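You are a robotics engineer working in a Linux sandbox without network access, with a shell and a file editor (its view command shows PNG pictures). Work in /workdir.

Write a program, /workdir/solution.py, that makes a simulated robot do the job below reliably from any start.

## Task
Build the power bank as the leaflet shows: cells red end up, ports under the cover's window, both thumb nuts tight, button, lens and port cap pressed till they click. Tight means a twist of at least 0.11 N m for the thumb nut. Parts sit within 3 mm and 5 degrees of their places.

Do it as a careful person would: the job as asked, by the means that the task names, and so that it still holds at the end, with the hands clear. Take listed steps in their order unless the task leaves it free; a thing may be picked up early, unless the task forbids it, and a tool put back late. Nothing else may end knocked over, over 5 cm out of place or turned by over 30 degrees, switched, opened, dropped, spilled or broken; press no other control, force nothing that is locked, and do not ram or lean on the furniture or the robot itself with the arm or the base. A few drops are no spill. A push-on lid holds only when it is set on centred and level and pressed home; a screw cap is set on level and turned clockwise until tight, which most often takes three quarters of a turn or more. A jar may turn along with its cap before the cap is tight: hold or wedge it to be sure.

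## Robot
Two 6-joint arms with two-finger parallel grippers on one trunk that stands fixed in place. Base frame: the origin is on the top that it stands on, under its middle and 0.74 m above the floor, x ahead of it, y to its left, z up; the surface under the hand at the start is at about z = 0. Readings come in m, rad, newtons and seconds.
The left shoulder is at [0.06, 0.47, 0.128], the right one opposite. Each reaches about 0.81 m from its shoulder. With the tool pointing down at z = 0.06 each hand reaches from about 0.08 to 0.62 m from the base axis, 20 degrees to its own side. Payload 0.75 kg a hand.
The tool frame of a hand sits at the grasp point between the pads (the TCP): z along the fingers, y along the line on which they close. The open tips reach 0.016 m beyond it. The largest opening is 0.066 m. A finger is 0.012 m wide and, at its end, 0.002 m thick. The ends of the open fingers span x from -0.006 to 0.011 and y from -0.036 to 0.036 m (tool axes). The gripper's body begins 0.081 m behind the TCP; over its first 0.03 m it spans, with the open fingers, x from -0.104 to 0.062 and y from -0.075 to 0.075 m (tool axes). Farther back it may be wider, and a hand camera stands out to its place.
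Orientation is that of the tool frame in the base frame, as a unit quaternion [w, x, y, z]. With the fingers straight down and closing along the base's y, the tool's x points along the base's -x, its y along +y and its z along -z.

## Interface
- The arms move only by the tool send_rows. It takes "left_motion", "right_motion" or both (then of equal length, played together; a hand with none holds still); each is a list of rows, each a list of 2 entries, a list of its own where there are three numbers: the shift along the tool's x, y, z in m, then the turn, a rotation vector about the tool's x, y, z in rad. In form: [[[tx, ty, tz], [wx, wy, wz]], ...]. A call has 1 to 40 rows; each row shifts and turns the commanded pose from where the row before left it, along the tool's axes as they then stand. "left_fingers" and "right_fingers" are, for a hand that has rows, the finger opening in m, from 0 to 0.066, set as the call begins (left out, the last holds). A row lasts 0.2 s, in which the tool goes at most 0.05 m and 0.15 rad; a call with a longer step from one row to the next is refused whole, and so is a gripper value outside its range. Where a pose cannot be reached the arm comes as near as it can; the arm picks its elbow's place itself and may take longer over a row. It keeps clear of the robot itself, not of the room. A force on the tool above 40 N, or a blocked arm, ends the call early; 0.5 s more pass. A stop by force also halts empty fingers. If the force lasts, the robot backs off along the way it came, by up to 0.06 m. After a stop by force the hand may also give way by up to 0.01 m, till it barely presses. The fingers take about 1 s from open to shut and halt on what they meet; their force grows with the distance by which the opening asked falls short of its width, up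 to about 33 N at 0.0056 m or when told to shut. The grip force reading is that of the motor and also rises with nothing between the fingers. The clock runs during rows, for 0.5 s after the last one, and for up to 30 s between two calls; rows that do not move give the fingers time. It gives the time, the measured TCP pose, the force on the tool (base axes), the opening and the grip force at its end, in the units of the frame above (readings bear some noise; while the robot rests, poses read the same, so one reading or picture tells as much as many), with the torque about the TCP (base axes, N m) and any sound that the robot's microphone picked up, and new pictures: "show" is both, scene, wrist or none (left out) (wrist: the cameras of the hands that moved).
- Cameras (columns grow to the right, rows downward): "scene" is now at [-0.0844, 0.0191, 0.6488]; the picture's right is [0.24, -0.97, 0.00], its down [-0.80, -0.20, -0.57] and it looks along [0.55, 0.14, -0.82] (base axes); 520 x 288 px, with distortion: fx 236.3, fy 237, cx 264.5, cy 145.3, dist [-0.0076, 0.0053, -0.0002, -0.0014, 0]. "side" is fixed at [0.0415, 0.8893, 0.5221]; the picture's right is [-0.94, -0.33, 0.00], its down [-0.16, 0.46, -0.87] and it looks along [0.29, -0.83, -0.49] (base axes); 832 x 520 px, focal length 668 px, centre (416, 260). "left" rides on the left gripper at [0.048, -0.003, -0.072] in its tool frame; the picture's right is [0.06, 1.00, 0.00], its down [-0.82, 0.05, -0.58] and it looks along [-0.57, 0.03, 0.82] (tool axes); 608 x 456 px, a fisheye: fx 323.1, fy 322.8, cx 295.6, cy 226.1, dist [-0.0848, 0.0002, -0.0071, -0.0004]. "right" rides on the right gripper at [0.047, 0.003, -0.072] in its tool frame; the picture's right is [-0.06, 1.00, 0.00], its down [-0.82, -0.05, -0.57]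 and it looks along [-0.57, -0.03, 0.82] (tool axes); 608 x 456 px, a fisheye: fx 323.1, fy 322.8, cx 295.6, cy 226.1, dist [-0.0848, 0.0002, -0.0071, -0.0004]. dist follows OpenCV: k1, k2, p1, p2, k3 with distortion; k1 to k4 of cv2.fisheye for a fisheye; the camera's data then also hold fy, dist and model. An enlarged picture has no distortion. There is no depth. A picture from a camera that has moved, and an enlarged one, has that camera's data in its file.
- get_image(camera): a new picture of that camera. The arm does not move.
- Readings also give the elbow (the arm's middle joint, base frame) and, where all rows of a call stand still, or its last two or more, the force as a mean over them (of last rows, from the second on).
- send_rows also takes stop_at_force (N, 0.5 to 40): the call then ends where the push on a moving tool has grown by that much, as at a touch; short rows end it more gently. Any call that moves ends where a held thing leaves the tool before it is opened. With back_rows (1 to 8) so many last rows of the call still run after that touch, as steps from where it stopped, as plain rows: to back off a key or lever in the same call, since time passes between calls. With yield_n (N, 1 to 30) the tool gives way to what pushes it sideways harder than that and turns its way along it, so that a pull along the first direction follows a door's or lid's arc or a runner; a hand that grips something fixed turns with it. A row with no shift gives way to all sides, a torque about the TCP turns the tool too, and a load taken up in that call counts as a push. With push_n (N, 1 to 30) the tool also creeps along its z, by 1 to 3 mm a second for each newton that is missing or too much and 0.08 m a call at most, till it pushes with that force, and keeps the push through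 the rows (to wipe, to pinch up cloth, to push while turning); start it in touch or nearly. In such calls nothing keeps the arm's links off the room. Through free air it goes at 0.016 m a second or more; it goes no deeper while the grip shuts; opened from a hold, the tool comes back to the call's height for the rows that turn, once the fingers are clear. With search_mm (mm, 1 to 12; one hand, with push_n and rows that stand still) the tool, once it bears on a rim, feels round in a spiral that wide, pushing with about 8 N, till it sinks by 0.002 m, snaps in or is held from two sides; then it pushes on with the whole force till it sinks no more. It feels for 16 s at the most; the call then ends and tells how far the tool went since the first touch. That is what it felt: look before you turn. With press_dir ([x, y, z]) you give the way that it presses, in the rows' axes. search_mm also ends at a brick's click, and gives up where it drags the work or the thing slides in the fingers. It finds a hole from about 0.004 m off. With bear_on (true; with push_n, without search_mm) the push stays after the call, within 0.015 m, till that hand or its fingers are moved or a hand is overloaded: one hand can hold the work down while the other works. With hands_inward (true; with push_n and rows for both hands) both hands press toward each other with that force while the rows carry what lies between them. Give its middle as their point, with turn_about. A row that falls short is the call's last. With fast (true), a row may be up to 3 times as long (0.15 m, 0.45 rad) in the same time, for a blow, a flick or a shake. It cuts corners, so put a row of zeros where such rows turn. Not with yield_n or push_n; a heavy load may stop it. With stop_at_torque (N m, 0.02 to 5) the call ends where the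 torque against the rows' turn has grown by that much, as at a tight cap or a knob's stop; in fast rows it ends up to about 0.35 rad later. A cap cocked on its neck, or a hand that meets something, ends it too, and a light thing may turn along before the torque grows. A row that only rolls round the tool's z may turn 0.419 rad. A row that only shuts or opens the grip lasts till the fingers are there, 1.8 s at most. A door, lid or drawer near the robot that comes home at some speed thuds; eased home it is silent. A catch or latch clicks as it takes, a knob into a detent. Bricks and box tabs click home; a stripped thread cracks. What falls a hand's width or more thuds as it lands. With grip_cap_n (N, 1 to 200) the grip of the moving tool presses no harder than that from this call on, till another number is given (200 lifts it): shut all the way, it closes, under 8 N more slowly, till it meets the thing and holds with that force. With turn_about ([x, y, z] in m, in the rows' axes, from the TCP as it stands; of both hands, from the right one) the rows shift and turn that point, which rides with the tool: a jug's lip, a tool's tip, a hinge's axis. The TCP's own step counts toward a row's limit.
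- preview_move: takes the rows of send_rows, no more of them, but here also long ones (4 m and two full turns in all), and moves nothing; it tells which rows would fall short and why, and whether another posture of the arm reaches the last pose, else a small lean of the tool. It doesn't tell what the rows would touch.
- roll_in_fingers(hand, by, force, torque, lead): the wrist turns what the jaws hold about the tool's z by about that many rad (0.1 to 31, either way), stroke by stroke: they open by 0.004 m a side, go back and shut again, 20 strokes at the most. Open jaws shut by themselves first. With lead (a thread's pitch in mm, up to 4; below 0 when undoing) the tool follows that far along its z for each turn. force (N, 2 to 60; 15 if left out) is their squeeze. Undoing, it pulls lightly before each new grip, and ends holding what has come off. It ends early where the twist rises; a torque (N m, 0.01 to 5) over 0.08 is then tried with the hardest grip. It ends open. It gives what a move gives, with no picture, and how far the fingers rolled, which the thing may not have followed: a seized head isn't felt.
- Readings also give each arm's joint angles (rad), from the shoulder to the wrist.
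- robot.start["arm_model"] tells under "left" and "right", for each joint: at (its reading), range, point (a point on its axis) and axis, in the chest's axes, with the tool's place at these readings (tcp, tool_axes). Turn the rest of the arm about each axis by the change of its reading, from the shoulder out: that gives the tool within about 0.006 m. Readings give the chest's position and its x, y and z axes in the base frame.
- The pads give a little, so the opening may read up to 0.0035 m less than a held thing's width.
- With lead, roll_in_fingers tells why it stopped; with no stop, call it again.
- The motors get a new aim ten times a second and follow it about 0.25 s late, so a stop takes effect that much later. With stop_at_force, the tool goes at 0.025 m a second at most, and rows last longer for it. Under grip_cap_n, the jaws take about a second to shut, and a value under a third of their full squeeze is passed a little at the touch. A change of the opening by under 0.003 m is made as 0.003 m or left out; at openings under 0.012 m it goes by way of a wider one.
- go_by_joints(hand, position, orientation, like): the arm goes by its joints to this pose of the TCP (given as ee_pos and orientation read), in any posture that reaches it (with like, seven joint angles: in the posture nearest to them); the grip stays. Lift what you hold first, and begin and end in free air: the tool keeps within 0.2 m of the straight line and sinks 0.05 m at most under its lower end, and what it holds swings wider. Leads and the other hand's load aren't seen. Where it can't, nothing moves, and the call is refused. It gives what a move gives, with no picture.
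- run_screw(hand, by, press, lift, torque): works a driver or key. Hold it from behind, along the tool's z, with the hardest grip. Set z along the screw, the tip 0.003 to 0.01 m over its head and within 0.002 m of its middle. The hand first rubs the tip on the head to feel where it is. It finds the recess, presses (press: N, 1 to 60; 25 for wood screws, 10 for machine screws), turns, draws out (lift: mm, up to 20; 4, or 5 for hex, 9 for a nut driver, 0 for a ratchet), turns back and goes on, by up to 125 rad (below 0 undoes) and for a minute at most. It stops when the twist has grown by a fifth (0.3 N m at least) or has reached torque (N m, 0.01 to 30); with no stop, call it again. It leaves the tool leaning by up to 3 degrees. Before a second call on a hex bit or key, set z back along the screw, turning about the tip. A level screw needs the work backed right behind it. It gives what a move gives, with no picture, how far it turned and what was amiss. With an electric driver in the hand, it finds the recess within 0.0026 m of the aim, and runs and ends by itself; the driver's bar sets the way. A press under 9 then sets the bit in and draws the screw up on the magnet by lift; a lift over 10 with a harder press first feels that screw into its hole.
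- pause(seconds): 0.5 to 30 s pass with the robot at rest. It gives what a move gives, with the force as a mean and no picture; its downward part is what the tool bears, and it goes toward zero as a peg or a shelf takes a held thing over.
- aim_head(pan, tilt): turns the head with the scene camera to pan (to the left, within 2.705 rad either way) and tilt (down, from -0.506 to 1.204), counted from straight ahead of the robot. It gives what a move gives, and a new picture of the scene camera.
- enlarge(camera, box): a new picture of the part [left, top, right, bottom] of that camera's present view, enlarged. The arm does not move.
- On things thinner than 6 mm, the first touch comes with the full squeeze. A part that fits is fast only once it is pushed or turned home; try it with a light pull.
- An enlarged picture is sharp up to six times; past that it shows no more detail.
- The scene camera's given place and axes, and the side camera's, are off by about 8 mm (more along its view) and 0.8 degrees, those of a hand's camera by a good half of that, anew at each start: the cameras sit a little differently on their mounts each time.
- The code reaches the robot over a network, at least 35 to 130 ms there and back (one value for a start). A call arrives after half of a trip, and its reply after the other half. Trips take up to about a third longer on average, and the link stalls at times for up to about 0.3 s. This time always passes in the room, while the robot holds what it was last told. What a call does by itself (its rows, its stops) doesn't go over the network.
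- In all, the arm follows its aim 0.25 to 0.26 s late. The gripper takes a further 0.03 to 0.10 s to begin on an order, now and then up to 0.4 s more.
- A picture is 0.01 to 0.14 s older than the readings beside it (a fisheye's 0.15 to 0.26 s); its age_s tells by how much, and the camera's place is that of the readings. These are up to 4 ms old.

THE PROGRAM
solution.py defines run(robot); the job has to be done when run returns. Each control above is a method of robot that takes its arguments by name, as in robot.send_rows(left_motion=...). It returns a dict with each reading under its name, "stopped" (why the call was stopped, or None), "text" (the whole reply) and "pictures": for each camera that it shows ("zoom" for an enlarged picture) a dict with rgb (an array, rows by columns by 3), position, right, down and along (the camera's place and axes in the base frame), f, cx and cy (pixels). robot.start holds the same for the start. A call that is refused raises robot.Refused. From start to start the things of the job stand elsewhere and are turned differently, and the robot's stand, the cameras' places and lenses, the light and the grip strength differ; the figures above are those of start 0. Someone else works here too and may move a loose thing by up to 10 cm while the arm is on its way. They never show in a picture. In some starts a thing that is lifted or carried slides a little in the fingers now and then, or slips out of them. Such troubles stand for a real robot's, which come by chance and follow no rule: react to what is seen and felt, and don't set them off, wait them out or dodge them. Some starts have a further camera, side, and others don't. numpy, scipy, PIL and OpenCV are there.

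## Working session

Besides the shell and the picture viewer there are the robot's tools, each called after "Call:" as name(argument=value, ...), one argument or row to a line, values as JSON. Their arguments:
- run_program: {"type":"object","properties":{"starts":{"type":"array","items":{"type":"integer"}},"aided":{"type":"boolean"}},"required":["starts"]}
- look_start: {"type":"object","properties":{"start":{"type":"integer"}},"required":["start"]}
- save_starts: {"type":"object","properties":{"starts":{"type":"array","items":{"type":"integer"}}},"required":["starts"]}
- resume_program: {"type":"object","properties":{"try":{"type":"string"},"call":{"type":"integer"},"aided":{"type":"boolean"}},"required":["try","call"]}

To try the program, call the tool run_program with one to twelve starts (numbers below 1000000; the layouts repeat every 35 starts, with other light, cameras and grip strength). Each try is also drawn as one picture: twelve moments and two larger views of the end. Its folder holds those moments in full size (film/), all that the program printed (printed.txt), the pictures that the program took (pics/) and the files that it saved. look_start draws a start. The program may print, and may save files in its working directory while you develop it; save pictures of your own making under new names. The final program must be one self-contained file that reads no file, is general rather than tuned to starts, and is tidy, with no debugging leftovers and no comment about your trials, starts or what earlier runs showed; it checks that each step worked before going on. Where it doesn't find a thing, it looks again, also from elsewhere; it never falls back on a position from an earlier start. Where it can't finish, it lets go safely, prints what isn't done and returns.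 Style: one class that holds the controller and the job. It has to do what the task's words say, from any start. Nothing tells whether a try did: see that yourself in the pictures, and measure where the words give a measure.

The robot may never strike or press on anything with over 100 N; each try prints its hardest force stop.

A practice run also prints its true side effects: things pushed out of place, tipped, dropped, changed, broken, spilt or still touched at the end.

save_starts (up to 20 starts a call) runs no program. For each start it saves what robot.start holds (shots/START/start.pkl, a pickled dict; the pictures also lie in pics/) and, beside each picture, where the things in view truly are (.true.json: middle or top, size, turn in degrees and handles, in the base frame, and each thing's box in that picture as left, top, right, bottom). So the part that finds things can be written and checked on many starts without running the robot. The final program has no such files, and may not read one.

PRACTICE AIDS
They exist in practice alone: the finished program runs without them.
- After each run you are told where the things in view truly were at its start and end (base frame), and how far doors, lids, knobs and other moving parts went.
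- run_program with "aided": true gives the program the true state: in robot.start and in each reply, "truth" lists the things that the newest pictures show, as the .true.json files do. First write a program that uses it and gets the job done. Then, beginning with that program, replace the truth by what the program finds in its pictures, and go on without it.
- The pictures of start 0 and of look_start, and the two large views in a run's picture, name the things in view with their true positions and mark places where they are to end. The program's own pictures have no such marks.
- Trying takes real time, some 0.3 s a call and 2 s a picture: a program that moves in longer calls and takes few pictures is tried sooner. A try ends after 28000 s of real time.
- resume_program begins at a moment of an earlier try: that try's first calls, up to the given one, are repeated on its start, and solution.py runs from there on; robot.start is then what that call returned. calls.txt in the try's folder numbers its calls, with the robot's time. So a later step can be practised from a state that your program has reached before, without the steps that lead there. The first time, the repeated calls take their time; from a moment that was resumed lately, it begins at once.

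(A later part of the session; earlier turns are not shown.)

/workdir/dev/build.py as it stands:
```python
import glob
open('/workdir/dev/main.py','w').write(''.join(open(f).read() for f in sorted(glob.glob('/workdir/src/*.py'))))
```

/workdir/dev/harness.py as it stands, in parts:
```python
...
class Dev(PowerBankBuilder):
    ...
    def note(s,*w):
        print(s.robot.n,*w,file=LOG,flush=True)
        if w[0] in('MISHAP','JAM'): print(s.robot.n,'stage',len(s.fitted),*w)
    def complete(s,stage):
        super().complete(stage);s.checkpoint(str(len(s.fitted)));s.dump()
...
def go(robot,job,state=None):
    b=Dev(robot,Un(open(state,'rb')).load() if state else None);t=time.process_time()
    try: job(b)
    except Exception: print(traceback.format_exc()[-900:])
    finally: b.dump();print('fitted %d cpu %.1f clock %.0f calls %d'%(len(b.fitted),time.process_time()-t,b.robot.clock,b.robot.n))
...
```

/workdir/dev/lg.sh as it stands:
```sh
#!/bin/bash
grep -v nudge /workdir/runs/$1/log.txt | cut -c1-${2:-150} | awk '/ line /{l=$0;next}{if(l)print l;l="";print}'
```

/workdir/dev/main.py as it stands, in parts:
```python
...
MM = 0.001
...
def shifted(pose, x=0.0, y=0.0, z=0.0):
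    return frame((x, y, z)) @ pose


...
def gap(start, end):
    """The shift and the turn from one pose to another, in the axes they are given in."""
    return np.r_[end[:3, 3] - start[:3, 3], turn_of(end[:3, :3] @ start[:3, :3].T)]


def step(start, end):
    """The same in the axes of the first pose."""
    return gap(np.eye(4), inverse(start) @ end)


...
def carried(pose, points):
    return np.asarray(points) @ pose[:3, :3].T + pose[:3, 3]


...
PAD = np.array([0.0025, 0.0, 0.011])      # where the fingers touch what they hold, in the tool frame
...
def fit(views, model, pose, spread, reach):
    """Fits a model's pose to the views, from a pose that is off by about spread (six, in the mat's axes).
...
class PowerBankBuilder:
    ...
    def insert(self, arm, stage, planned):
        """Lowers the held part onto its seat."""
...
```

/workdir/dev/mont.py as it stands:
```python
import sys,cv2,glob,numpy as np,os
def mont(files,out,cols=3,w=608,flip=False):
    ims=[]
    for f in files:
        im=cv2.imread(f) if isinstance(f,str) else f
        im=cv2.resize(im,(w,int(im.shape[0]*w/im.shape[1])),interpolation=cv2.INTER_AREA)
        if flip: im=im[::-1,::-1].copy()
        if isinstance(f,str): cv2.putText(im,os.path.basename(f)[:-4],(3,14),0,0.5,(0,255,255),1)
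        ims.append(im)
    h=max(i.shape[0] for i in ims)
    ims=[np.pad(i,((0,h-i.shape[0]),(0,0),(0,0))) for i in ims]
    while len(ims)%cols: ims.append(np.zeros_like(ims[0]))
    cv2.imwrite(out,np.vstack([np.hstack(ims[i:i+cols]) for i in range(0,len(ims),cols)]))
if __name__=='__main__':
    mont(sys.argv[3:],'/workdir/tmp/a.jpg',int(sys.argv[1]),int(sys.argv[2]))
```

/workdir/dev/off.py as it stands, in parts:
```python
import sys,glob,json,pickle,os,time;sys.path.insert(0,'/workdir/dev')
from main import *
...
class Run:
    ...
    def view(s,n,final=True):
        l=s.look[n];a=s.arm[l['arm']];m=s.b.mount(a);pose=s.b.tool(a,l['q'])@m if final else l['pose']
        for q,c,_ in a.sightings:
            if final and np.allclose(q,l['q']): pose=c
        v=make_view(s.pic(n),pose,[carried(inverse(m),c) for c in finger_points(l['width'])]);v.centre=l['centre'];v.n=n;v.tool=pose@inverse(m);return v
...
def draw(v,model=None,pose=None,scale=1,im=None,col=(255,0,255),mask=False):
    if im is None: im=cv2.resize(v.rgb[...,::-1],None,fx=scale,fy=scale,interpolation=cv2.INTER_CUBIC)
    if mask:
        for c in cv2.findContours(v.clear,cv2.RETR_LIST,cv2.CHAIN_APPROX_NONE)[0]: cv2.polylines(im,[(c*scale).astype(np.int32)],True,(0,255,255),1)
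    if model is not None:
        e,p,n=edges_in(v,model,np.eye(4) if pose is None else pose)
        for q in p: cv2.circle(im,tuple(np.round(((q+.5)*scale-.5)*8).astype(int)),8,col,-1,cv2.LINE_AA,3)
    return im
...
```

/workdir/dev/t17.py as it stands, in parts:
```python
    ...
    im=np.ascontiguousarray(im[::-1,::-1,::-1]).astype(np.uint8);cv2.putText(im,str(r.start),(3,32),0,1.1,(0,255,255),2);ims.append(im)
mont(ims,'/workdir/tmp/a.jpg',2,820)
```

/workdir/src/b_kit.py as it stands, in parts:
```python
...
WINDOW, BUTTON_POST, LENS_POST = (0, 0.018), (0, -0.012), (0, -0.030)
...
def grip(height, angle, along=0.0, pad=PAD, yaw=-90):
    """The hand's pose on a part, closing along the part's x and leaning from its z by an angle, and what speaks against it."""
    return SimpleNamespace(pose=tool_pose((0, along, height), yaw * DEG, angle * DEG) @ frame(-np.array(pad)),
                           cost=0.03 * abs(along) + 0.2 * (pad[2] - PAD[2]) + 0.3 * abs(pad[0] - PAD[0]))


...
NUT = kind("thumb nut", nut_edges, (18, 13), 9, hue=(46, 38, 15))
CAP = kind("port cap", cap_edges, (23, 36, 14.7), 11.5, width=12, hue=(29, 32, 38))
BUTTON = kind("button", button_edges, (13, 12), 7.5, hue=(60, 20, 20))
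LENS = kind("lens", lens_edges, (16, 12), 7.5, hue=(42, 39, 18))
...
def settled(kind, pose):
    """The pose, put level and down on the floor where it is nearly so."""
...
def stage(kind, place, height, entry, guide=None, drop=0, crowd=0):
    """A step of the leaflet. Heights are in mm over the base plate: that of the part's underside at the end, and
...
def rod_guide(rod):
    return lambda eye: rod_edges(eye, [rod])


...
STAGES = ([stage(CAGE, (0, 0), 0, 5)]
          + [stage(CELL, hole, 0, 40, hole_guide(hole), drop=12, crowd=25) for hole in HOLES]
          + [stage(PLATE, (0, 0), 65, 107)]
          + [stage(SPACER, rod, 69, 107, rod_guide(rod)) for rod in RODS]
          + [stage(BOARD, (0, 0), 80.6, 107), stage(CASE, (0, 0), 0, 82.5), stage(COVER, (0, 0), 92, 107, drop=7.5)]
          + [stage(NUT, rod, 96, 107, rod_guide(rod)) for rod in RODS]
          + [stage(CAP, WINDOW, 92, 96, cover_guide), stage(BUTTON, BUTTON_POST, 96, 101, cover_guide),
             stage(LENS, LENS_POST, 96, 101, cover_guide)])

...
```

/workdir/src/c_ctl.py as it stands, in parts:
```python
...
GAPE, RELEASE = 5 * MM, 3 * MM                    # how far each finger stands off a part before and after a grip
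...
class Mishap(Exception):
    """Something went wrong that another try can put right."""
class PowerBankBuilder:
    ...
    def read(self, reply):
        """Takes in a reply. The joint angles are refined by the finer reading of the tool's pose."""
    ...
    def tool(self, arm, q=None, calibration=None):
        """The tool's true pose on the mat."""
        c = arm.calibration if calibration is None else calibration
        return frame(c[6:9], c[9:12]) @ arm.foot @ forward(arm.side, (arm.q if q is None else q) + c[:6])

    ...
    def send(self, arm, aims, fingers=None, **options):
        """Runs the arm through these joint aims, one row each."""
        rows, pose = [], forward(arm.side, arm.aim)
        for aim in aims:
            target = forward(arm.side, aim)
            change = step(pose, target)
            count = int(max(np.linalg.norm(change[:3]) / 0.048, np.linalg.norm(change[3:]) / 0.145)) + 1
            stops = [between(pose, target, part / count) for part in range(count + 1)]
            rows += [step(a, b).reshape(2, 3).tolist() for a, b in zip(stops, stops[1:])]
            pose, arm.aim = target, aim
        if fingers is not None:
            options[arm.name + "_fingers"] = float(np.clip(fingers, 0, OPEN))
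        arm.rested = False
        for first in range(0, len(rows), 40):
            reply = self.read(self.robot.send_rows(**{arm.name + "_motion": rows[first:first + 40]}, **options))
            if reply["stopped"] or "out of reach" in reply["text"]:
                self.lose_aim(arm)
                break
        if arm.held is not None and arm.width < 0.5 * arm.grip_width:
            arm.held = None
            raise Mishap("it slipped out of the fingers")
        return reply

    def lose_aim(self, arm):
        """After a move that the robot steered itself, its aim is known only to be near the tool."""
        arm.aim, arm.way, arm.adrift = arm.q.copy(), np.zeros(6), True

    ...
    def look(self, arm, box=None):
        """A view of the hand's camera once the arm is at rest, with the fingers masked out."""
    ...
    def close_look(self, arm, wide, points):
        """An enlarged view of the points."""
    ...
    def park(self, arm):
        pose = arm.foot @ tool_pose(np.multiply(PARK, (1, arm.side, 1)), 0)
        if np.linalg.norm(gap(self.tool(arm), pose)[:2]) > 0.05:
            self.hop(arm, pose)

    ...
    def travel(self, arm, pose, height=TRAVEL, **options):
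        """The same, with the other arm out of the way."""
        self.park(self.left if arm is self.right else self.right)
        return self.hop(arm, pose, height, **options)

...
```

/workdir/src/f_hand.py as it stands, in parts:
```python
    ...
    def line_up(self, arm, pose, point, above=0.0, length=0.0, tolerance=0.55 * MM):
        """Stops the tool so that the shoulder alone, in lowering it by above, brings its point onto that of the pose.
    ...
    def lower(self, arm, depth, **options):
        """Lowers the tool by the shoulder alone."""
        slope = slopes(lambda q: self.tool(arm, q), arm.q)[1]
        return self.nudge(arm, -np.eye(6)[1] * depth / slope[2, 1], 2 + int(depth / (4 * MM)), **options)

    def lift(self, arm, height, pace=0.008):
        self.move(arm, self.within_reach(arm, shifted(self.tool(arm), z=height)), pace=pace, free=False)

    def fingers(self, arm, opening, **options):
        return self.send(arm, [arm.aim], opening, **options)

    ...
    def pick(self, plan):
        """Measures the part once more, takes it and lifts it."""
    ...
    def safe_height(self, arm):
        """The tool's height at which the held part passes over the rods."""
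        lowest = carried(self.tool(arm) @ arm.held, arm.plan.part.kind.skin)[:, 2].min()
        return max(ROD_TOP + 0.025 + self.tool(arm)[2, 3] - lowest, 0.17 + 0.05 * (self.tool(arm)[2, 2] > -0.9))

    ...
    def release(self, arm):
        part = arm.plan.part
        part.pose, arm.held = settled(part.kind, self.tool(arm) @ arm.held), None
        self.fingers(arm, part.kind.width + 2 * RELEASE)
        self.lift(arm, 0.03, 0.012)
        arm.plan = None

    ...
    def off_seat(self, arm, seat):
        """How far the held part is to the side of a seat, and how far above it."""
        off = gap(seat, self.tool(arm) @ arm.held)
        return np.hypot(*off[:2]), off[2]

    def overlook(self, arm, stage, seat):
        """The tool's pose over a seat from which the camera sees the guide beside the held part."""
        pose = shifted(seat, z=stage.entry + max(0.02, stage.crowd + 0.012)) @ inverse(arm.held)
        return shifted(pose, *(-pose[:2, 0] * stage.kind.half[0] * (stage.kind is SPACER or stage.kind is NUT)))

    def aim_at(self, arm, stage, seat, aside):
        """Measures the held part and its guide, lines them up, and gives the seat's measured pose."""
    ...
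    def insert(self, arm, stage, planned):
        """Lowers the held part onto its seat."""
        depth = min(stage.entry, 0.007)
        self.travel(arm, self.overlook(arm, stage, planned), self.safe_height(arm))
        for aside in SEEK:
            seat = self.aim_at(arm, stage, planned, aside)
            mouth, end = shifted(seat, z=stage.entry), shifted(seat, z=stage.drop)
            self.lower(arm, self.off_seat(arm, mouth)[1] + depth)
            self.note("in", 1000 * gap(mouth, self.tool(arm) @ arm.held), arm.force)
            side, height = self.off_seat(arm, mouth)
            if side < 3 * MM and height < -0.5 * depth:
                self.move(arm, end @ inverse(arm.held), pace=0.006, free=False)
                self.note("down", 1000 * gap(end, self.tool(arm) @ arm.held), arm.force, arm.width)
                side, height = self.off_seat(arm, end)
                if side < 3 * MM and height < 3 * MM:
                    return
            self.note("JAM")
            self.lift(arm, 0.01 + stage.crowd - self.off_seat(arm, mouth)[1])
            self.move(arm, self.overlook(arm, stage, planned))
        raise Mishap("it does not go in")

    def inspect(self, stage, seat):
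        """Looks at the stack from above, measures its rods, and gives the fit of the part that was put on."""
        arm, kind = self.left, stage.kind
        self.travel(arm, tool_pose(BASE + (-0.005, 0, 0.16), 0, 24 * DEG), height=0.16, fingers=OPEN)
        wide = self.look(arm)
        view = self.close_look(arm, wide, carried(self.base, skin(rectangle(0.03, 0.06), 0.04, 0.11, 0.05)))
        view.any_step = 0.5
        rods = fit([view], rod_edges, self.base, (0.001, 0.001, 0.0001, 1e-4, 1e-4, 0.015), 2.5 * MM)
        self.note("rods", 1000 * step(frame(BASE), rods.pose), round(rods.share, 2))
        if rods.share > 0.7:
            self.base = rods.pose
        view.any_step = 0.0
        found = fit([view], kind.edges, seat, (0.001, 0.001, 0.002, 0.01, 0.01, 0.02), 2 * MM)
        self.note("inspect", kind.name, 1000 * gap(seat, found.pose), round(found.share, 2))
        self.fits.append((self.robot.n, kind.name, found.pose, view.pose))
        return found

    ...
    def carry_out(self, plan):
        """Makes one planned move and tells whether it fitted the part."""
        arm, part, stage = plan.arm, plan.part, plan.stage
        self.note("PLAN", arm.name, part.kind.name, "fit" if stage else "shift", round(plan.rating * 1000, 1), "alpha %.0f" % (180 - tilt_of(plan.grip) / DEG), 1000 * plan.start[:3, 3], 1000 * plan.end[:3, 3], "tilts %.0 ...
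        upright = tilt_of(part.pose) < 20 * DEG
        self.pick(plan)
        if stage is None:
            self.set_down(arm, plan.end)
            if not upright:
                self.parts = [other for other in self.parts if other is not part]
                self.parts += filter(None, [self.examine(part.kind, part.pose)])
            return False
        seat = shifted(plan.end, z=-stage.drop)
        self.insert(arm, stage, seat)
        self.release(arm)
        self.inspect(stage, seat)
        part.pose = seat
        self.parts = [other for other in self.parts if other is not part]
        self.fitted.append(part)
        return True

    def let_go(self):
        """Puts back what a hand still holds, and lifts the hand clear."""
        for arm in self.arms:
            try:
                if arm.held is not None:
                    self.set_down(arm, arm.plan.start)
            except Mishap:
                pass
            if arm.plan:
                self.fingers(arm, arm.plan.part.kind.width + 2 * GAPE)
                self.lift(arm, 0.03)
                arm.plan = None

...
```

```bash
cd /workdir; dev/lg.sh 033_start0 230 | tail -n +17
```

```text
637 guide [ 0.71 -0.54  0.02  0.    0.   -3.67] 1.0 24
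641 line 2 [-0.1   0.    0.02] 0.4
642 low [ 0.02  0.21 13.84] [-1.8  1.8  2.4]
643 low [ 0.32 -0.07 11.17] [0.1 0.6 3.2]
644 low [ 0.04  0.02 10.54] [0.1 0.  5.3]
645 low [-0.23  0.37  9.86] [-3.5  3.7  5.4]
646 wiggle 0.606 q 0.592 tcp [-0.02  0.48 26.55] [-1.5  0.1  2.2] [-0.1, -0.07, -0.02] lag 13.4 0.0163 32.4 930.8
646 low [-0.72  0.68  6.87] [-1.5  0.1  2.2]
647 roll -2.700 q -2.689 tcp [ 0.03  1.07 25.27] [-2.3  3.4 -2. ] [0.1, -0.16, 0.05] lag -10.9 0.0163 33.2 933.8
648    rest [-2.8  3.2 -1.3] [-0.17, -0.21, 0.07] ['left_mean force: [-2.86, 3.72, -1.81]', 'right_mean force: [3.03, 0.75, -0.03]']
650 roll 2.700 q 2.686 tcp [-0.17  0.72 25.17] [-3.5  3.  -2.2] [-0.31, -0.22, 0.03] lag 13.9 0.0266 0.1 939.7
652 roll -2.700 q -2.695 tcp [ 0.05  1.03 24.62] [-1.6  1.6 -0.7] [0.28, 0.14, 0.03] lag -5.2 0.0163 33.2 950.7
653    rest [-0.9  1.4  1.1] [0.18, 0.06, 0.05] ['left_mean force: [-1.49, 1.33, 1.42]', 'right_mean force: [1.94, 0.47, -0.14]']
655 roll 2.700 q 2.688 tcp [ 0.14  0.88 24.38] [-4.4  5.7 -1.4] [0.09, 0.0, -0.03] lag 12.0 0.0266 0.0 956.6
657 roll -2.700 q -2.691 tcp [ 0.35  0.81 24.  ] [-0.7  1.2  1.5] [0.31, -0.04, 0.03] lag -9.5 0.0167 32.8 963.5
658    rest [-1.   1.4  1.4] [0.18, -0.16, 0.0] ['left_mean force: [-1.19, 1.21, 1.07]', 'right_mean force: [1.7, 0.19, 0.12]']
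660 roll 2.700 q 2.688 tcp [ 0.19  0.37 23.52] [-0.9  0.9 -0.9] [-0.17, -0.24, -0.01] lag 11.7 0.0258 0.0 969.5
662 roll -2.700 q -2.688 tcp [ 0.37  1.06 23.48] [-2.8  3.4 -0.1] [-0.03, -0.29, 0.06] lag -12.4 0.0167 33.4 978.8
663    rest [-3.   2.6  0.3] [-0.19, -0.27, 0.08] ['left_mean force: [-2.98, 3.39, -0.31]', 'right_mean force: [1.16, 0.4, -0.07]']
665 roll 2.700 q 2.687 tcp [-0.28  0.4  23.43] [ 0.5 -0.9  1.3] [0.26, 0.14, -0.07] lag 13.1 0.0258 0.1 984.7
667 roll -2.700 q -2.686 tcp [ 0.48  1.27 23.09] [ 1.2 -0.9  0.7] [0.31, 0.03, 0.01] lag -14.4 0.0163 32.7 991.3
668    rest [-1.6  0.6 -0.2] [0.14, -0.05, -0.01] ['left_mean force: [-0.12, 0.54, 0.0]', 'right_mean force: [0.87, 0.24, 0.04]']
670 roll 2.700 q 2.691 tcp [ 0.08  0.78 22.93] [-1.5  1.8 -1.2] [-0.01, -0.14, -0.01] lag 8.6 0.0262 0.0 997.2
672 roll -2.700 q -2.690 tcp [ 0.23  1.34 22.66] [ 2.6 -1.5  0.5] [0.38, 0.04, -0.03] lag -10.3 0.0167 33.2 1010.6
673    rest [ 1.1 -0.5  1. ] [0.28, -0.03, 0.0] ['left_mean force: [1.32, -1.34, 0.55]', 'right_mean force: [0.41, 0.18, -0.07]']
675 roll 2.700 q 2.698 tcp [-0.31  0.89 22.83] [-2.   3.1 -1.8] [-0.06, -0.1, -0.04] lag 1.6 0.0266 0.0 1016.6
677 roll -2.700 q -2.686 tcp [ 0.76  1.31 22.65] [-1.3  1.4  0.4] [0.14, -0.21, 0.03] lag -14.3 0.0167 33.5 1023.2
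678    rest [0.2 0.9 0.4] [0.02, -0.07, 0.07] ['left_mean force: [-0.22, 0.76, 0.2]', 'right_mean force: [0.55, 0.23, -0.15]']
680 roll 2.700 q 2.693 tcp [-0.35  0.55 22.73] [-0.2 -0.2 -0.1] [0.16, 0.08, -0.04] lag 6.8 0.0258 0.1 1029.1
682 roll 1.000 q 1.009 tcp [-0.31  1.05 22.74] [-3.4  1.8  0.8] [-0.02, -0.2, 0.06] lag -9.3 0.0167 33.0 1042.9
  [683] stopped: stopped in row 37 (left hand): the torque grew by the amount asked; the commanded pose is now the measured one
683 roll -0.800 q -0.771 tcp [ 0.22  1.37 22.62] [ 2.7 -2.6  0.4] [0.1, 0.14, -0.17] lag 0.0 0.0167 33.5 1053.8
684    rest [ 2.2 -2.7  2.6] [0.18, 0.03, -0.15] ['left_mean force: [1.77, -2.54, 1.64]', 'right_mean force: [0.13, -0.07, -0.23]']
687 nut [0.06 0.65 0.64] 0.84
688 step -0.791 q -0.769 tcp [ 0.27  1.44 22.58] [-1.4  0.1 -0.6] [0.05, -0.05, 0.09] lag -21.5 0.0167 33.1 1058.2
689 step -0.811 q -0.789 tcp [ 0.24  1.43 22.57] [-0.8  1.1  1.9] [0.15, 0.11, 0.13] lag -22.1 0.0167 32.9 1059.8
690 step -0.831 q -0.813 tcp [ 0.38  1.46 22.56] [ 2.4 -2.9  3.2] [0.3, 0.13, 0.11] lag -18.1 0.0167 32.7 1061.4
691 step -0.851 q -0.831 tcp [ 0.39  1.44 22.58] [ 1.3 -2.8  3.2] [0.28, 0.15, 0.12] lag -20.2 0.0167 32.7 1063.0
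692 step -0.871 q -0.845 tcp [ 0.47  1.45 22.57] [ 1.9 -0.2  2.1] [0.17, 0.13, 0.16] lag -26.2 0.0167 32.9 1064.6
693    rest [2.  0.2 2.4] [0.14, 0.14, 0.1] ['left_mean force: [1.51, -0.73, 2.32]', 'right_mean force: [0.12, 0.31, -0.21]']
694 step -0.891 q -0.868 tcp [ 0.44  1.51 22.63] [ 0.6  0.5 -0.4] [-0.01, 0.0, 0.21] lag -22.3 0.0167 32.8 1067.7
695 step -0.911 q -0.886 tcp [ 0.59  1.47 22.59] [ 1.3 -1.6  2.6] [0.23, 0.21, 0.21] lag -24.5 0.0167 34.2 1069.3
696 step -0.931 q -0.908 tcp [ 0.53  1.5  22.65] [1.5 0.2 1.9] [0.15, 0.2, 0.17] lag -23.1 0.0167 32.8 1070.9
697 step -0.951 q -0.929 tcp [ 0.55  1.5  22.62] [ 2.8 -2.5  1.4] [0.13, 0.03, 0.18] lag -21.3 0.0167 32.4 1072.5
698 step -0.971 q -0.946 tcp [ 0.67  1.5  22.65] [-2.5  0.7 -0.1] [0.14, 0.03, 0.15] lag -24.9 0.0167 32.8 1074.0
699    rest [-2.   0.5 -0.2] [0.07, 0.0, 0.14] ['left_mean force: [-1.28, 1.08, -0.19]', 'right_mean force: [-0.02, 0.04, -0.06]']
702 nut [0.67 0.81 0.77] 0.81
703 step -0.991 q -0.969 tcp [ 0.96  1.73 22.66] [ 1.2 -1.7 -0.8] [0.12, 0.02, 0.17] lag -21.8 0.0167 32.3 1078.5
704 step -1.011 q -0.990 tcp [ 1.    1.74 22.68] [ 3.4 -3.   0.2] [0.12, 0.02, 0.21] lag -20.4 0.0167 32.6 1080.0
705 step -1.031 q -1.006 tcp [ 0.96  1.87 22.74] [ 2.7 -2.7  1.8] [0.15, 0.07, 0.24] lag -24.5 0.0167 33.3 1081.6
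706 step -1.051 q -1.028 tcp [ 1.    1.84 22.73] [ 2.9 -1.6  0.1] [0.14, 0.06, 0.19] lag -22.5 0.0167 33.0 1083.2
707 step -1.071 q -1.049 tcp [ 1.02  1.84 22.75] [0.1 1.1 0.7] [0.02, 0.01, 0.18] lag -21.7 0.0167 33.4 1084.8
708    rest [ 0.6  0.8 -0.1] [-0.06, 0.02, 0.13] ['left_mean force: [0.25, 0.59, -0.17]', 'right_mean force: [0.28, -0.17, 0.29]']
709 step -1.091 q -1.065 tcp [ 1.11  1.86 22.74] [ 2.6 -2.5  1.7] [0.13, 0.06, 0.21] lag -26.2 0.0167 33.3 1087.9
710 step -1.111 q -1.086 tcp [ 1.11  1.95 22.73] [ 2.1 -2.8  1.3] [0.08, 0.08, 0.22] lag -25.1 0.0167 32.9 1089.5
711 step -1.131 q -1.103 tcp [ 1.18  1.96 22.73] [0.3 1.3 0.8] [0.02, 0.03, 0.26] lag -28.0 0.0167 33.2 1091.1
712 step -1.151 q -1.122 tcp [ 1.19  1.93 22.75] [ 0.1  0.8 -0.7] [0.04, 0.01, 0.2] lag -28.7 0.0167 32.8 1092.7
713 step -1.171 q -1.143 tcp [ 1.31  1.93 22.78] [ 0.5 -0.1  0.1] [0.04, 0.05, 0.29] lag -28.0 0.0167 33.0 1094.2
714    rest [ 0.1  0.4 -0.7] [-0.05, 0.04, 0.13] ['left_mean force: [0.25, 0.61, -0.27]', 'right_mean force: [0.0, 0.17, -0.07]']
717 nut [0.98 0.99 0.78] 0.82
718 step -1.191 q -1.169 tcp [ 1.24  1.82 22.55] [ 3.9 -3.5  3.4] [0.27, 0.2, 0.19] lag -22.1 0.0167 33.2 1098.7
719 step -1.211 q -1.189 tcp [ 1.39  1.91 22.55] [ 4.1 -3.9  4.2] [0.25, 0.21, 0.19] lag -21.3 0.0167 32.4 1100.2
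720 step -1.231 q -1.201 tcp [ 1.39  1.88 22.65] [-1.5  2.6 -0.4] [-0.3, -0.25, 0.3] lag -30.2 0.0167 32.8 1101.8
721 step -1.251 q -1.221 tcp [ 1.4   1.87 22.58] [ 3.8 -2.4  4. ] [0.26, 0.12, 0.19] lag -29.3 0.0167 33.1 1103.4
722 step -1.271 q -1.240 tcp [ 1.37  1.86 22.65] [0.4 0.1 0. ] [-0.35, -0.26, 0.28] lag -30.4 0.0167 33.3 1105.0
723    rest [ 0.1  0.5 -0.4] [-0.36, -0.25, 0.23] ['left_mean force: [0.06, 0.9, -0.05]', 'right_mean force: [-0.01, 0.01, -0.09]']
724 step -1.291 q -1.260 tcp [ 1.28  1.94 22.64] [ 1.9 -0.2  0.3] [0.04, 0.12, 0.23] lag -31.2 0.0167 32.6 1108.1
725 step -1.311 q -1.287 tcp [ 1.29  1.96 22.55] [ 5.  -3.1  1.9] [0.08, 0.11, 0.23] lag -23.4 0.0167 33.2 1109.7
726 step -1.331 q -1.306 tcp [ 1.23  1.97 22.61] [ 2.8 -0.2  1.3] [0.03, 0.09, 0.23] lag -25.0 0.0167 32.8 1111.3
727 step -1.351 q -1.321 tcp [ 1.21  1.97 22.61] [2.5 0.  0.2] [0.08, 0.13, 0.23] lag -29.7 0.0167 32.9 1112.8
728 step -1.371 q -1.346 tcp [ 1.23  1.99 22.61] [ 0.2 -0.2 -1.6] [0.03, 0.04, 0.24] lag -25.0 0.0167 32.8 1114.4
729    rest [-0.4  1.3  0.4] [-0.02, 0.01, 0.13] ['left_mean force: [0.16, 0.17, 0.1]', 'right_mean force: [0.09, -0.04, 0.02]']
732 nut [0.84 0.81 0.31] 0.78
```

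```bash
cd /workdir; cat > tmp/m.py <<'EOF'
import sys;sys.path.insert(0,'/workdir/dev')
from off import *
r=Run('033_start0');ims=[]
for n in(687,702,717,732):
    v=r.view(n,False);im=draw(v);cv2.putText(im,str(n),(3,32),0,1.1,(0,255,255),2);ims.append(im)
mont(ims,'/workdir/tmp/a.jpg',2,700)
EOF
python3 tmp/m.py
```

```text
(no output)
```

View /workdir/tmp/a.jpg

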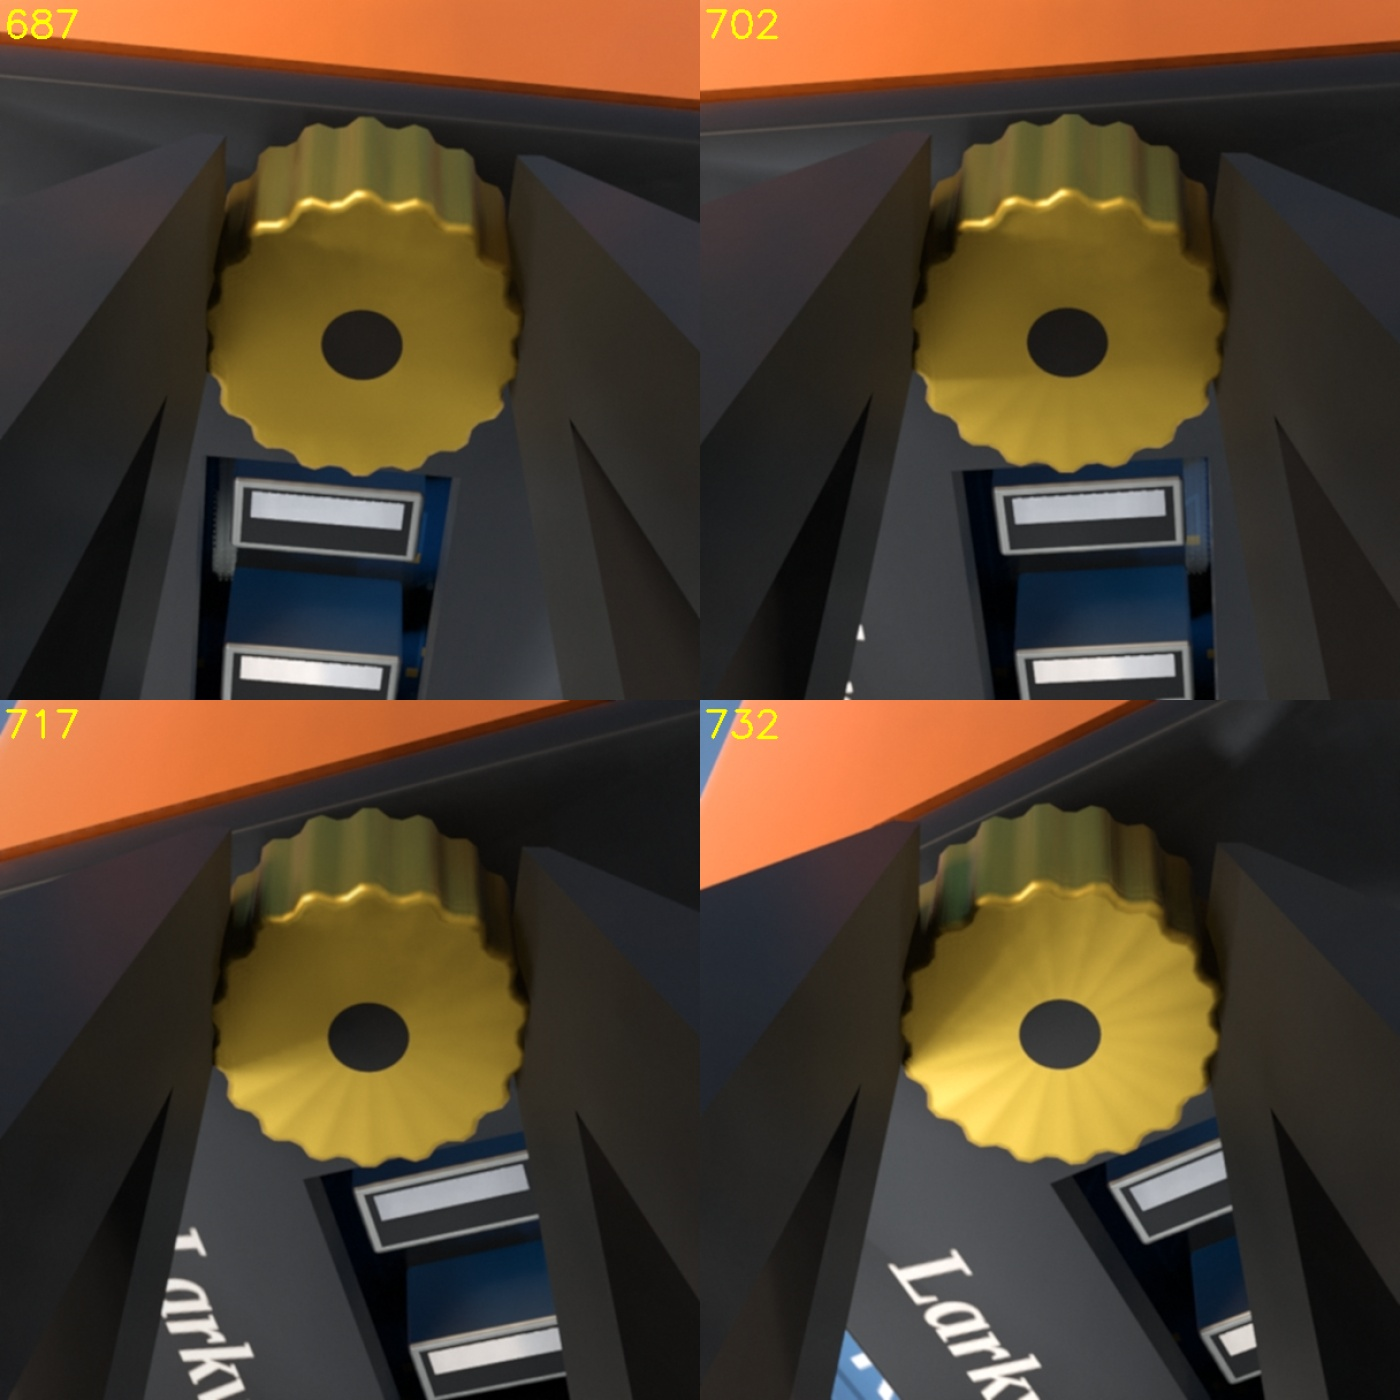

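```bash
cd /workdir
python3 - <<'EOF'
import re
p='/workdir/src/f_hand.py';s=open(p).read()
s=s.replace('''    def inspect(self, stage, seat):''','''    def roll(self, arm, angle, pace=0.14, **options):
        """Turns the last joint alone to an angle (a lower one is clockwise), and gives the twist that it then bears."""
        count = int(abs(angle - arm.aim[5]) / pace) + 1
        reply = self.send(arm, np.linspace(arm.aim, np.r_[arm.aim[:5], angle], count + 1)[1:], **options)
        self.note("roll %.2f" % arm.q[5], 1000 * self.tool(arm)[:3, 3], arm.force, reply[arm.name + "_ft_torque"], arm.width)
        return reply[arm.name + "_ft_torque"][2], reply["stopped"]

    def screw(self, arm):
        """Runs the held nut down stroke by stroke, then nips it up in small steps till its twist is well over tight."""
        free, arm.held = [], None
        for _ in range(14):
            twist, stopped = self.roll(arm, STROKE[1], stop_at_torque=0.08)
            if stopped:
                idle, twists = np.median(free + [0.04]), []
                while len(twists) < 3 or (len(twists) < 8 and np.mean(twists[-3:]) < idle + 1.5 * TIGHT):
                    twists.append(self.roll(arm, arm.aim[5] - 0.06)[0])
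                if np.mean(twists[-3:]) > idle + TIGHT:
                    return
            else:
                free.append(twist)
            self.fingers(arm, NUT.width + 2 * RELEASE)
            self.roll(arm, STROKE[0], pace=0.4)
            self.fingers(arm, 0)
            if arm.width < NUT.width - 3 * MM:
                break
        raise Mishap("it does not get tight")

    def inspect(self, stage, seat):''')
s=s.replace('''            self.note("in", 1000 * gap(mouth, self.tool(arm) @ arm.held), arm.force)
''','''            self.note("in", 1000 * gap(mouth, self.tool(arm) @ arm.held), arm.force)
            for turn in (0.6, -0.6, -0.6, 0.6) * (stage.kind is NUT):
                if self.off_seat(arm, mouth)[1] > -0.5 * depth:
                    self.roll(arm, arm.aim[5] + turn)
''')
s=s.replace('''        self.insert(arm, stage, seat)
        self.release(arm)
''','''        self.insert(arm, stage, seat)
        if part.kind is NUT:
            self.screw(arm)
        self.release(arm)
''')
s=s.replace('''        part.pose, arm.held = settled(part.kind, self.tool(arm) @ arm.held), None
''','''        if arm.held is not None:
            part.pose, arm.held = settled(part.kind, self.tool(arm) @ arm.held), None
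''')
open(p,'w').write(s)
p='/workdir/src/c_ctl.py';s=open(p).read()
s=s.replace('''ROOMY = ''','''STROKE = (2.7, -2.3)                              # the last joint's angles between which it turns a nut
TIGHT = 0.11                                      # N m
ROOMY = ''')
s=s.replace('''            count = int(max(np.linalg.norm(change[:3]) / 0.048, np.linalg.norm(change[3:]) / 0.145)) + 1
''','''            turn = 0.41 if np.abs(change[:5]).max() < 1e-9 else 0.145
            count = int(max(np.linalg.norm(change[:3]) / 0.048, np.linalg.norm(change[3:]) / turn)) + 1
''')
s=s.replace("rows += [step(a, b).reshape(2, 3).tolist()","rows += [step(a, b).round(9).reshape(2, 3).tolist()")
open(p,'w').write(s)
p='/workdir/src/b_kit.py';s=open(p).read()
s=s.replace("stage(NUT, rod, 96, 107, rod_guide(rod))","stage(NUT, rod, 96, 107, rod_guide(rod), drop=6)")
s=s.replace("stage(CAP, WINDOW, 92, 96, cover_guide), stage(BUTTON, BUTTON_POST, 96, 101, cover_guide),","stage(CAP, WINDOW, 92, 96, cover_guide, crowd=13), stage(BUTTON, BUTTON_POST, 96, 101, cover_guide, crowd=8),").replace("stage(LENS, LENS_POST, 96, 101, cover_guide)","stage(LENS, LENS_POST, 96, 101, cover_guide, crowd=8)")
open(p,'w').write(s)
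EOF
cat > solution.py <<'EOF'
import sys; sys.path.insert(0,'/workdir/dev')
from harness import *
def job(b):
    L=b.left
    for st in STAGES[15:17]: b.complete(st)
    for st in STAGES[17:]:
        plan=b.plan(st)
        while plan.stage is None: b.carry_out(plan);plan=b.plan(st)
        b.pick(plan);seat=plan.end;K=st.kind
        b.travel(L,b.overlook(L,st,seat),b.safe_height(L))
        seat=b.aim_at(L,st,seat,(0,0));held=L.held
        def see(tag):
            w=b.look(L);v=b.close_look(L,w,carried(seat,K.skin*1.5));f=max((fit([v],K.edges,shifted(seat,z=z),(.0005,.0005,.004,.01,.01,.01),.002) for z in(0,.003,.006)),key=lambda f:f.share);b.note(tag,1000*gap(seat,f.pose),round(f.share,2));b.fits.append((b.robot.n,K.name,f.pose,v.pose))
        for i in range(5):
            b.lower(L,.003);b.note('low',1000*gap(seat,b.tool(L)@held),L.force)
        see('held')
        b.release(L);see('released')
        b.fingers(L,0)
        top=shifted(seat,z=K.height)@grip(0,0,pad=(PAD[0],0,.0165)).pose
        b.line_up(L,top,np.array((PAD[0],0,.0165)),.008)
        for i in range(3):
            b.lower(L,.003);b.note('low',1000*gap(top,b.tool(L)),L.force)
        for n in(5,10,15,20,25,30):
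            r=b.send(L,[L.aim]*10,push_n=n);b.note('push',n,1000*gap(top,b.tool(L)),L.force,r.get('heard'));b.lose_aim(L)
            if r.get('heard'): break
        b.lift(L,.02);b.fingers(L,.03);see('pressed')
        b.inspect(st,seat);plan.part.pose=seat;b.parts=[p for p in b.parts if p is not plan.part];b.fitted.append(plan.part)
    b.park(L)
def run(robot): go(robot,job,'/workdir/runs/027_start0/ck_15.pkl')
EOF
python3 dev/build.py
```

```text
(no output)
```

Call:
resume_program(
  try="027_start0",
  call=600,
)

```text
start 0: the program ran to its end; ended at 1981 s after 842 calls; force stops 0; side effects: none; picture: runs/034_start0/film.png
truly, at the start (base frame, m): cell cage middle [0.456, 0.183, 0.028], turned -122.0 degrees; cell middle [0.264, 0.478, 0.041], turned 172.0 degrees; cell middle [0.248, 0.39, 0.041], turned -90.0 degrees; cell middle [0.248, 0.34, 0.041], turned -90.0 degrees; cell middle [0.248, 0.29, 0.041], turned -90.0 degrees; cell middle [0.3, 0.44, 0.041], turned -90.0 degrees; cell middle [0.3, 0.39, 0.041], turned -90.0 degrees; cell middle [0.3, 0.34, 0.041], turned -90.0 degrees; cell middle [0.3, 0.29, 0.041], turned -90.0 degrees; contact plate middle [0.251, 0.01, 0.022], turned -90.0 degrees; spacer middle [0.325, -0.149, 0.006], turned -97.0 degrees; spacer middle [0.215, -0.084, 0.014], turned 175.0 degrees; charger board middle [0.331, 0.01, 0.026], turned -90.0 degrees; orange case middle [0.413, 0.405, 0.054], turned -90.0 degrees; top cover middle [0.418, 0.01, 0.026], turned -90.0 degrees; thumb nut middle [0.241, -0.15, 0.009], turned -64.0 degrees
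truly, at the end (base frame, m): charger board middle [0.31, 0.168, 0.103], turned -90.0 degrees; orange case middle [0.31, 0.168, 0.062], turned -90.0 degrees; top cover middle [0.311, 0.167, 0.113], turned -90.0 degrees; thumb nut middle [0.294, 0.005, 0.015], turned -153.0 degrees; thumb nut middle [0.31, 0.22, 0.121], turned -154.0 degrees; button cap middle [0.432, -0.093, 0.014], turned -90.0 degrees; torch lens middle [0.432, 0.107, 0.014], turned -90.0 degrees; port cap middle [0.377, 0.16, 0.016], turned 149.0 degrees; foot plate middle [0.31, 0.168, 0.065], turned -90.0 degrees; power bank work board middle [0.344, 0.169, 0.012], turned -90.0 degrees; small flat plug middle [0.366, -0.184, 0.004], turned -90.0 degrees; white charging lead middle [0.267, -0.21, 0.002]; small flat plug middle [0.366, -0.432, 0.004], turned -90.0 degrees; white charging lead middle [0.267, -0.458, 0.002]; wide plug middle [0.367, -0.36, 0.005], turned -90.0 degrees; wide plug middle [0.367, -0.484, 0.005], turned -90.0 degrees
662 stage 15 MISHAP it does not get tight
768 stage 15 JAM
783 stage 15 JAM
798 stage 15 JAM
811 stage 15 JAM
826 stage 15 JAM
841 stage 15 JAM
843 stage 15 MISHAP it does not go in
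966 stage 15 JAM
982 stage 15 JAM
996 stage 15 JAM
1009 stage 15 JAM
1022 stage 15 JAM
1036 stage 15 JAM
1038 stage 15 MISHAP it does not go in
1160 stage 15 JAM
1174 stage 15 JAM
1189 stage 15 JAM
1203 stage 15 JAM
1218 stage 15 JAM
1231 stage 15 JAM
1233 stage 15 MISHAP it does not go in
1358 stage 15 JAM
1373 stage 15 JAM
1387 stage 15 JAM
1402 stage 15 JAM
1416 stage 15 JAM
1431 stage 15 JAM
1433 stage 15 MISHAP it does not go in
Traceback (most recent call last):
  File "/workdir/dev/harness.py", line 51, in go
    try: job(b)
         ~~~^^^
  File "solution.py", line 5, in job
    for st in STAGES[15:17]: b.complete(st)
                             ~~~~~~~~~~^^^^
  File "/workdir/dev/harness.py", line 43, in complete
    super().complete(stage);s.checkpoint(str(len(s.fitted)));s.dump()
    ~~~~~~~~~~~~~~~~^^^^^^^
  File "/workdir/dev/main.py", line 1512, in complete
    raise Unfinished(f"{stage.kind.name}: {mishaps[-1] if mishaps else 'the hand cannot take it'}")
main.Unfinished: thumb nut: it does not go in

fitted 15 cpu 56.0 clock 1981 calls 1442
```

```bash
cd /workdir; dev/lg.sh 034_start0 170 | sed -n 14,62p; python3 - <<'EOF'
import sys;sys.path.insert(0,'/workdir/dev')
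from off import *
r=Run('034_start0')
for c in r.calls:
    if 655<c[0]<664: print(c[0],c[1],{k:(v if 'motion' not in k else (len(v),v[0])) for k,v in c[2].items()},c[3]['text'][:150].replace('\n',' | '),c[3]['left_grip_width'],c[3]['left_grasp_force'])
EOF
```

```text
628 line 0 [-0.64 -0.33 -0.  ] 1.4
629 at grip [-0.71  0.26 -1.13 -2.86 -5.71  1.34]
630 shut 0.0167 32.7 [-0.6   0.36 -0.44 -2.5  -4.55  1.1 ]
635 held thumb nut [ 0.05  0.3  -0.06  3.62  6.71 -0.  ] 0.87 from plan [ 0.25  0.83 -0.49  7.3   2.18 -0.01]
636 guide [ 0.8  -0.54  0.02  0.    0.   -4.16] 1.0 24
640 line 2 [ 0.26  0.58 -0.02] -1.0
641 in [-0.01  0.62 -6.23 15.75 11.85 -3.37] [-3.3  3.8  0.9]
642 down [ 0.02  0.68 -1.32  3.82  2.7   0.05] [ 9.1 -7.4  2.6] 0.0167
643 roll -2.29 [307.71 221.13 138.99] [ 7.6 -6.1 -1.1] [0.09, 0.3, 0.03] 0.0167
645 roll 2.69 [307.74 219.5  139.34] [ 8.1 -6.   0.8] [0.14, 0.13, -0.04] 0.0236
647 roll -2.30 [307.53 221.1  139.88] [ 0.1 -1.3 -0.8] [-0.07, -0.2, 0.04] 0.0163
649 roll 2.68 [307.17 220.61 140.63] [ 1.7 -3.8 -2.3] [0.15, 0.03, -0.07] 0.0243
651 roll -2.30 [306.92 221.06 141.15] [-1.3  2.8 -0.8] [0.03, -0.01, 0.08] 0.0167
653 roll 2.68 [306.69 219.6  141.75] [ 2.5 -3.5 -0.3] [0.23, 0.24, -0.01] 0.0236
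655 roll -2.30 [306.94 221.18 141.93] [ 2.8 -2.2 -0.1] [0.23, 0.1, 0.03] 0.0163
657 roll 2.68 [306.94 220.02 141.98] [-0.2 -1.8 -2.9] [-0.14, -0.16, 0.02] 0.0243
659 roll -2.30 [307.13 221.37 142.48] [-1.5  1.8  0.3] [0.14, 0.03, 0.01] 0.0163
661 roll 2.68 [307.1  220.47 142.86] [-0.2 -0.4 -0.8] [-0.02, 0.04, -0.01] 0.0243
  [662] stopped: stopped in row 1 (left hand): the held thing left the tool; the commanded pose is now the measured one
662 MISHAP it does not get tight
712 identify lens [428.  108.5  14. ] ['lens t5 y-169 z14 0.75 48', 'lens t86 y-45 z14 0.60 20', 'lens t175 y11 z14 0.55 14', 'lens t90 y134 z14 0.55 12', 'lens t91 y140 
712 survey port cap 376 161 15 y58 t0; button 431 -92 14 y-133 t0; lens 431 108 14 y-169 t0; thumb nut 241 -150 8 y-47 t39
712   level [np.float64(-999.5)]
712   level [np.float64(0.8)]
712   level [np.float64(-3.9)]
712 PLAN right thumb nut shift 0.8 alpha 40 [ 244.38 -146.79    3.44] [291.36   9.21   9.31] tilts 1 26
717 measure thumb nut [-0.8   0.46  0.16  0.88 -0.48 95.28] 0.95 0.7
720 line 1 [ 0.16  0.65 -0.01] -0.4
721 at grip [-1.69  1.06  1.03  3.24  7.2   2.68]
722 shut 0.0167 32.5 [-1.82  1.05  1.25  3.43  6.87  2.51]
727 held thumb nut [-0.93  1.09 -4.71 29.55 26.3   2.78] 0.81 from plan [  0.51   3.02  -2.18  37.62 -12.53   0.02]
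731 line 2 [-0.27  1.    0.05] 1.2
732 set [  0.17   1.22  -4.84 -10.59   9.58  10.69] [-10.  -11.1   1.3]
742 identify thumb nut [290.22  11.27  10.78] ['thum t2 y-30 z15 0.72 54', 'thum t174 y156 z16 0.53 8', 'thum t82 y-29 z15 0.47 -8', 'thum t100 y154 z17 0.46 -10', 'lens 
742   level [np.float64(5.1)]
742 PLAN left thumb nut fit 5.1 alpha 0 [292.45   8.9    8.  ] [307.16 221.56 118.55] tilts 0 0
747 measure thumb nut [ 0.7   0.63  0.04  0.92 -0.24 -0.08] 0.98 0.83
749 line 0 [0.6  0.09 0.01] 0.2
750 at grip [-0.59  1.03 -0.78 -4.3  -0.49 -2.05]
751 shut 0.0167 33.2 [-0.59  1.18 -0.69 -4.   -0.56 -2.39]
756 held thumb nut [-0.08  0.58  0.24 15.06  4.53  0.02] 0.92 from plan [ 0.36  1.07 -0.44 13.79 -7.56 -0.  ]
757 guide [-0.9   1.31 -0.01 -0.   -0.    4.7 ] 0.17 24
763 line 4 [-0.67 -0.34  0.03] 0.7
764 in [  0.09  -0.65   4.44 -18.7   -5.74   5.15] [-10.9   9.9  12.2]
765 roll 0.61 [309.18 219.67 149.98] [-7.1  8.3 11.2] [-0.14, -0.27, -0.03] 0.0167
766 roll 0.03 [307.83 218.74 149.84] [-5.6  4.9 14.1] [-0.06, -0.34, 0.04] 0.0167
767 roll -0.56 [307.35 218.32 149.55] [-3.8  4.7 16.1] [0.0, 0.21, 0.04] 0.0163
768 roll 0.01 [309.04 218.61 149.54] [-0.8  0.1 17.6] [0.41, 0.11, -0.09] 0.0167
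768 JAM
656 send_rows {'left_motion': (1, [[-0.0, -0.0, 0.0], [0.0, 0.0, 0.0]]), 'left_fingers': 0.024} clock: 983.2 | left_ee_pos: [0.3062, 0.2227, 0.1427] | left_orientation: [0.009, 0.999, 0.034, -0.008] | left_ft_force: [4.0, -2.3, -0.2] | left_mean force: [ 0.0243 0.1
657 send_rows {'left_motion': (13, [[-0.0, -0.0, 0.0], [0.0, 0.0, -0.384615385]])} clock: 986.4 | left_ee_pos: [0.3061, 0.2215, 0.1427] | left_orientation: [0.014, 0.818, -0.576, 0.002] | left_ft_force: [-0.2, -1.8, -2.9] | left_ft_torque: [ 0.0243 0.1
658 send_rows {'left_motion': (1, [[-0.0, 0.0, 0.0], [0.0, 0.0, 0.0]]), 'left_fingers': 0.0} clock: 987.4 | left_ee_pos: [0.3064, 0.2218, 0.1428] | left_orientation: [0.012, 0.822, -0.57, 0.002] | left_ft_force: [1.1, -0.9, -0.2] | left_mean force: [1 0.0167 33.4
659 send_rows {'left_motion': (36, [[-0.0, 0.0, 0.0], [-0.0, 0.0, 0.138888889]]), 'stop_at_torque': 0.08} clock: 998.0 | left_ee_pos: [0.3063, 0.2229, 0.1432] | left_orientation: [0.011, 0.999, 0.039, -0.007] | left_ft_force: [-1.5, 1.8, 0.3] | left_ft_torque: [0. 0.0163 33.5
660 send_rows {'left_motion': (1, [[-0.0, -0.0, 0.0], [0.0, 0.0, 0.0]]), 'left_fingers': 0.024} clock: 999.0 | left_ee_pos: [0.3065, 0.2228, 0.1433] | left_orientation: [0.011, 0.999, 0.037, -0.007] | left_ft_force: [1.3, -0.3, -0.6] | left_mean force: [ 0.0243 0.1
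661 send_rows {'left_motion': (13, [[-0.0, -0.0, 0.0], [0.0, 0.0, -0.384615385]])} clock: 1002.1 | left_ee_pos: [0.3062, 0.222, 0.1436] | left_orientation: [0.014, 0.817, -0.576, 0.002] | left_ft_force: [-0.2, -0.4, -0.8] | left_ft_torque: [ 0.0243 0.0
662 send_rows {'left_motion': (1, [[-0.0, 0.0, 0.0], [0.0, 0.0, 0.0]]), 'left_fingers': 0.0} clock: 1003.2 | left_ee_pos: [0.3064, 0.2217, 0.1447] | left_orientation: [0.012, 0.82, -0.573, 0.004] | left_ft_force: [-0.6, 1.3, -2.1] | left_mean force: [ 0.0 23.7
663 send_rows {'left_motion': (1, [[0.0, 0.0, 0.0], [0.0, 0.0, 0.0]]), 'left_fingers': 0.028000000000000004} clock: 1004.4 | left_ee_pos: [0.3064, 0.2217, 0.1447] | left_orientation: [0.012, 0.82, -0.573, 0.004] | left_ft_force: [1.5, -1.7, 1.5] | left_mean force: [1 0.0281 0.1
```

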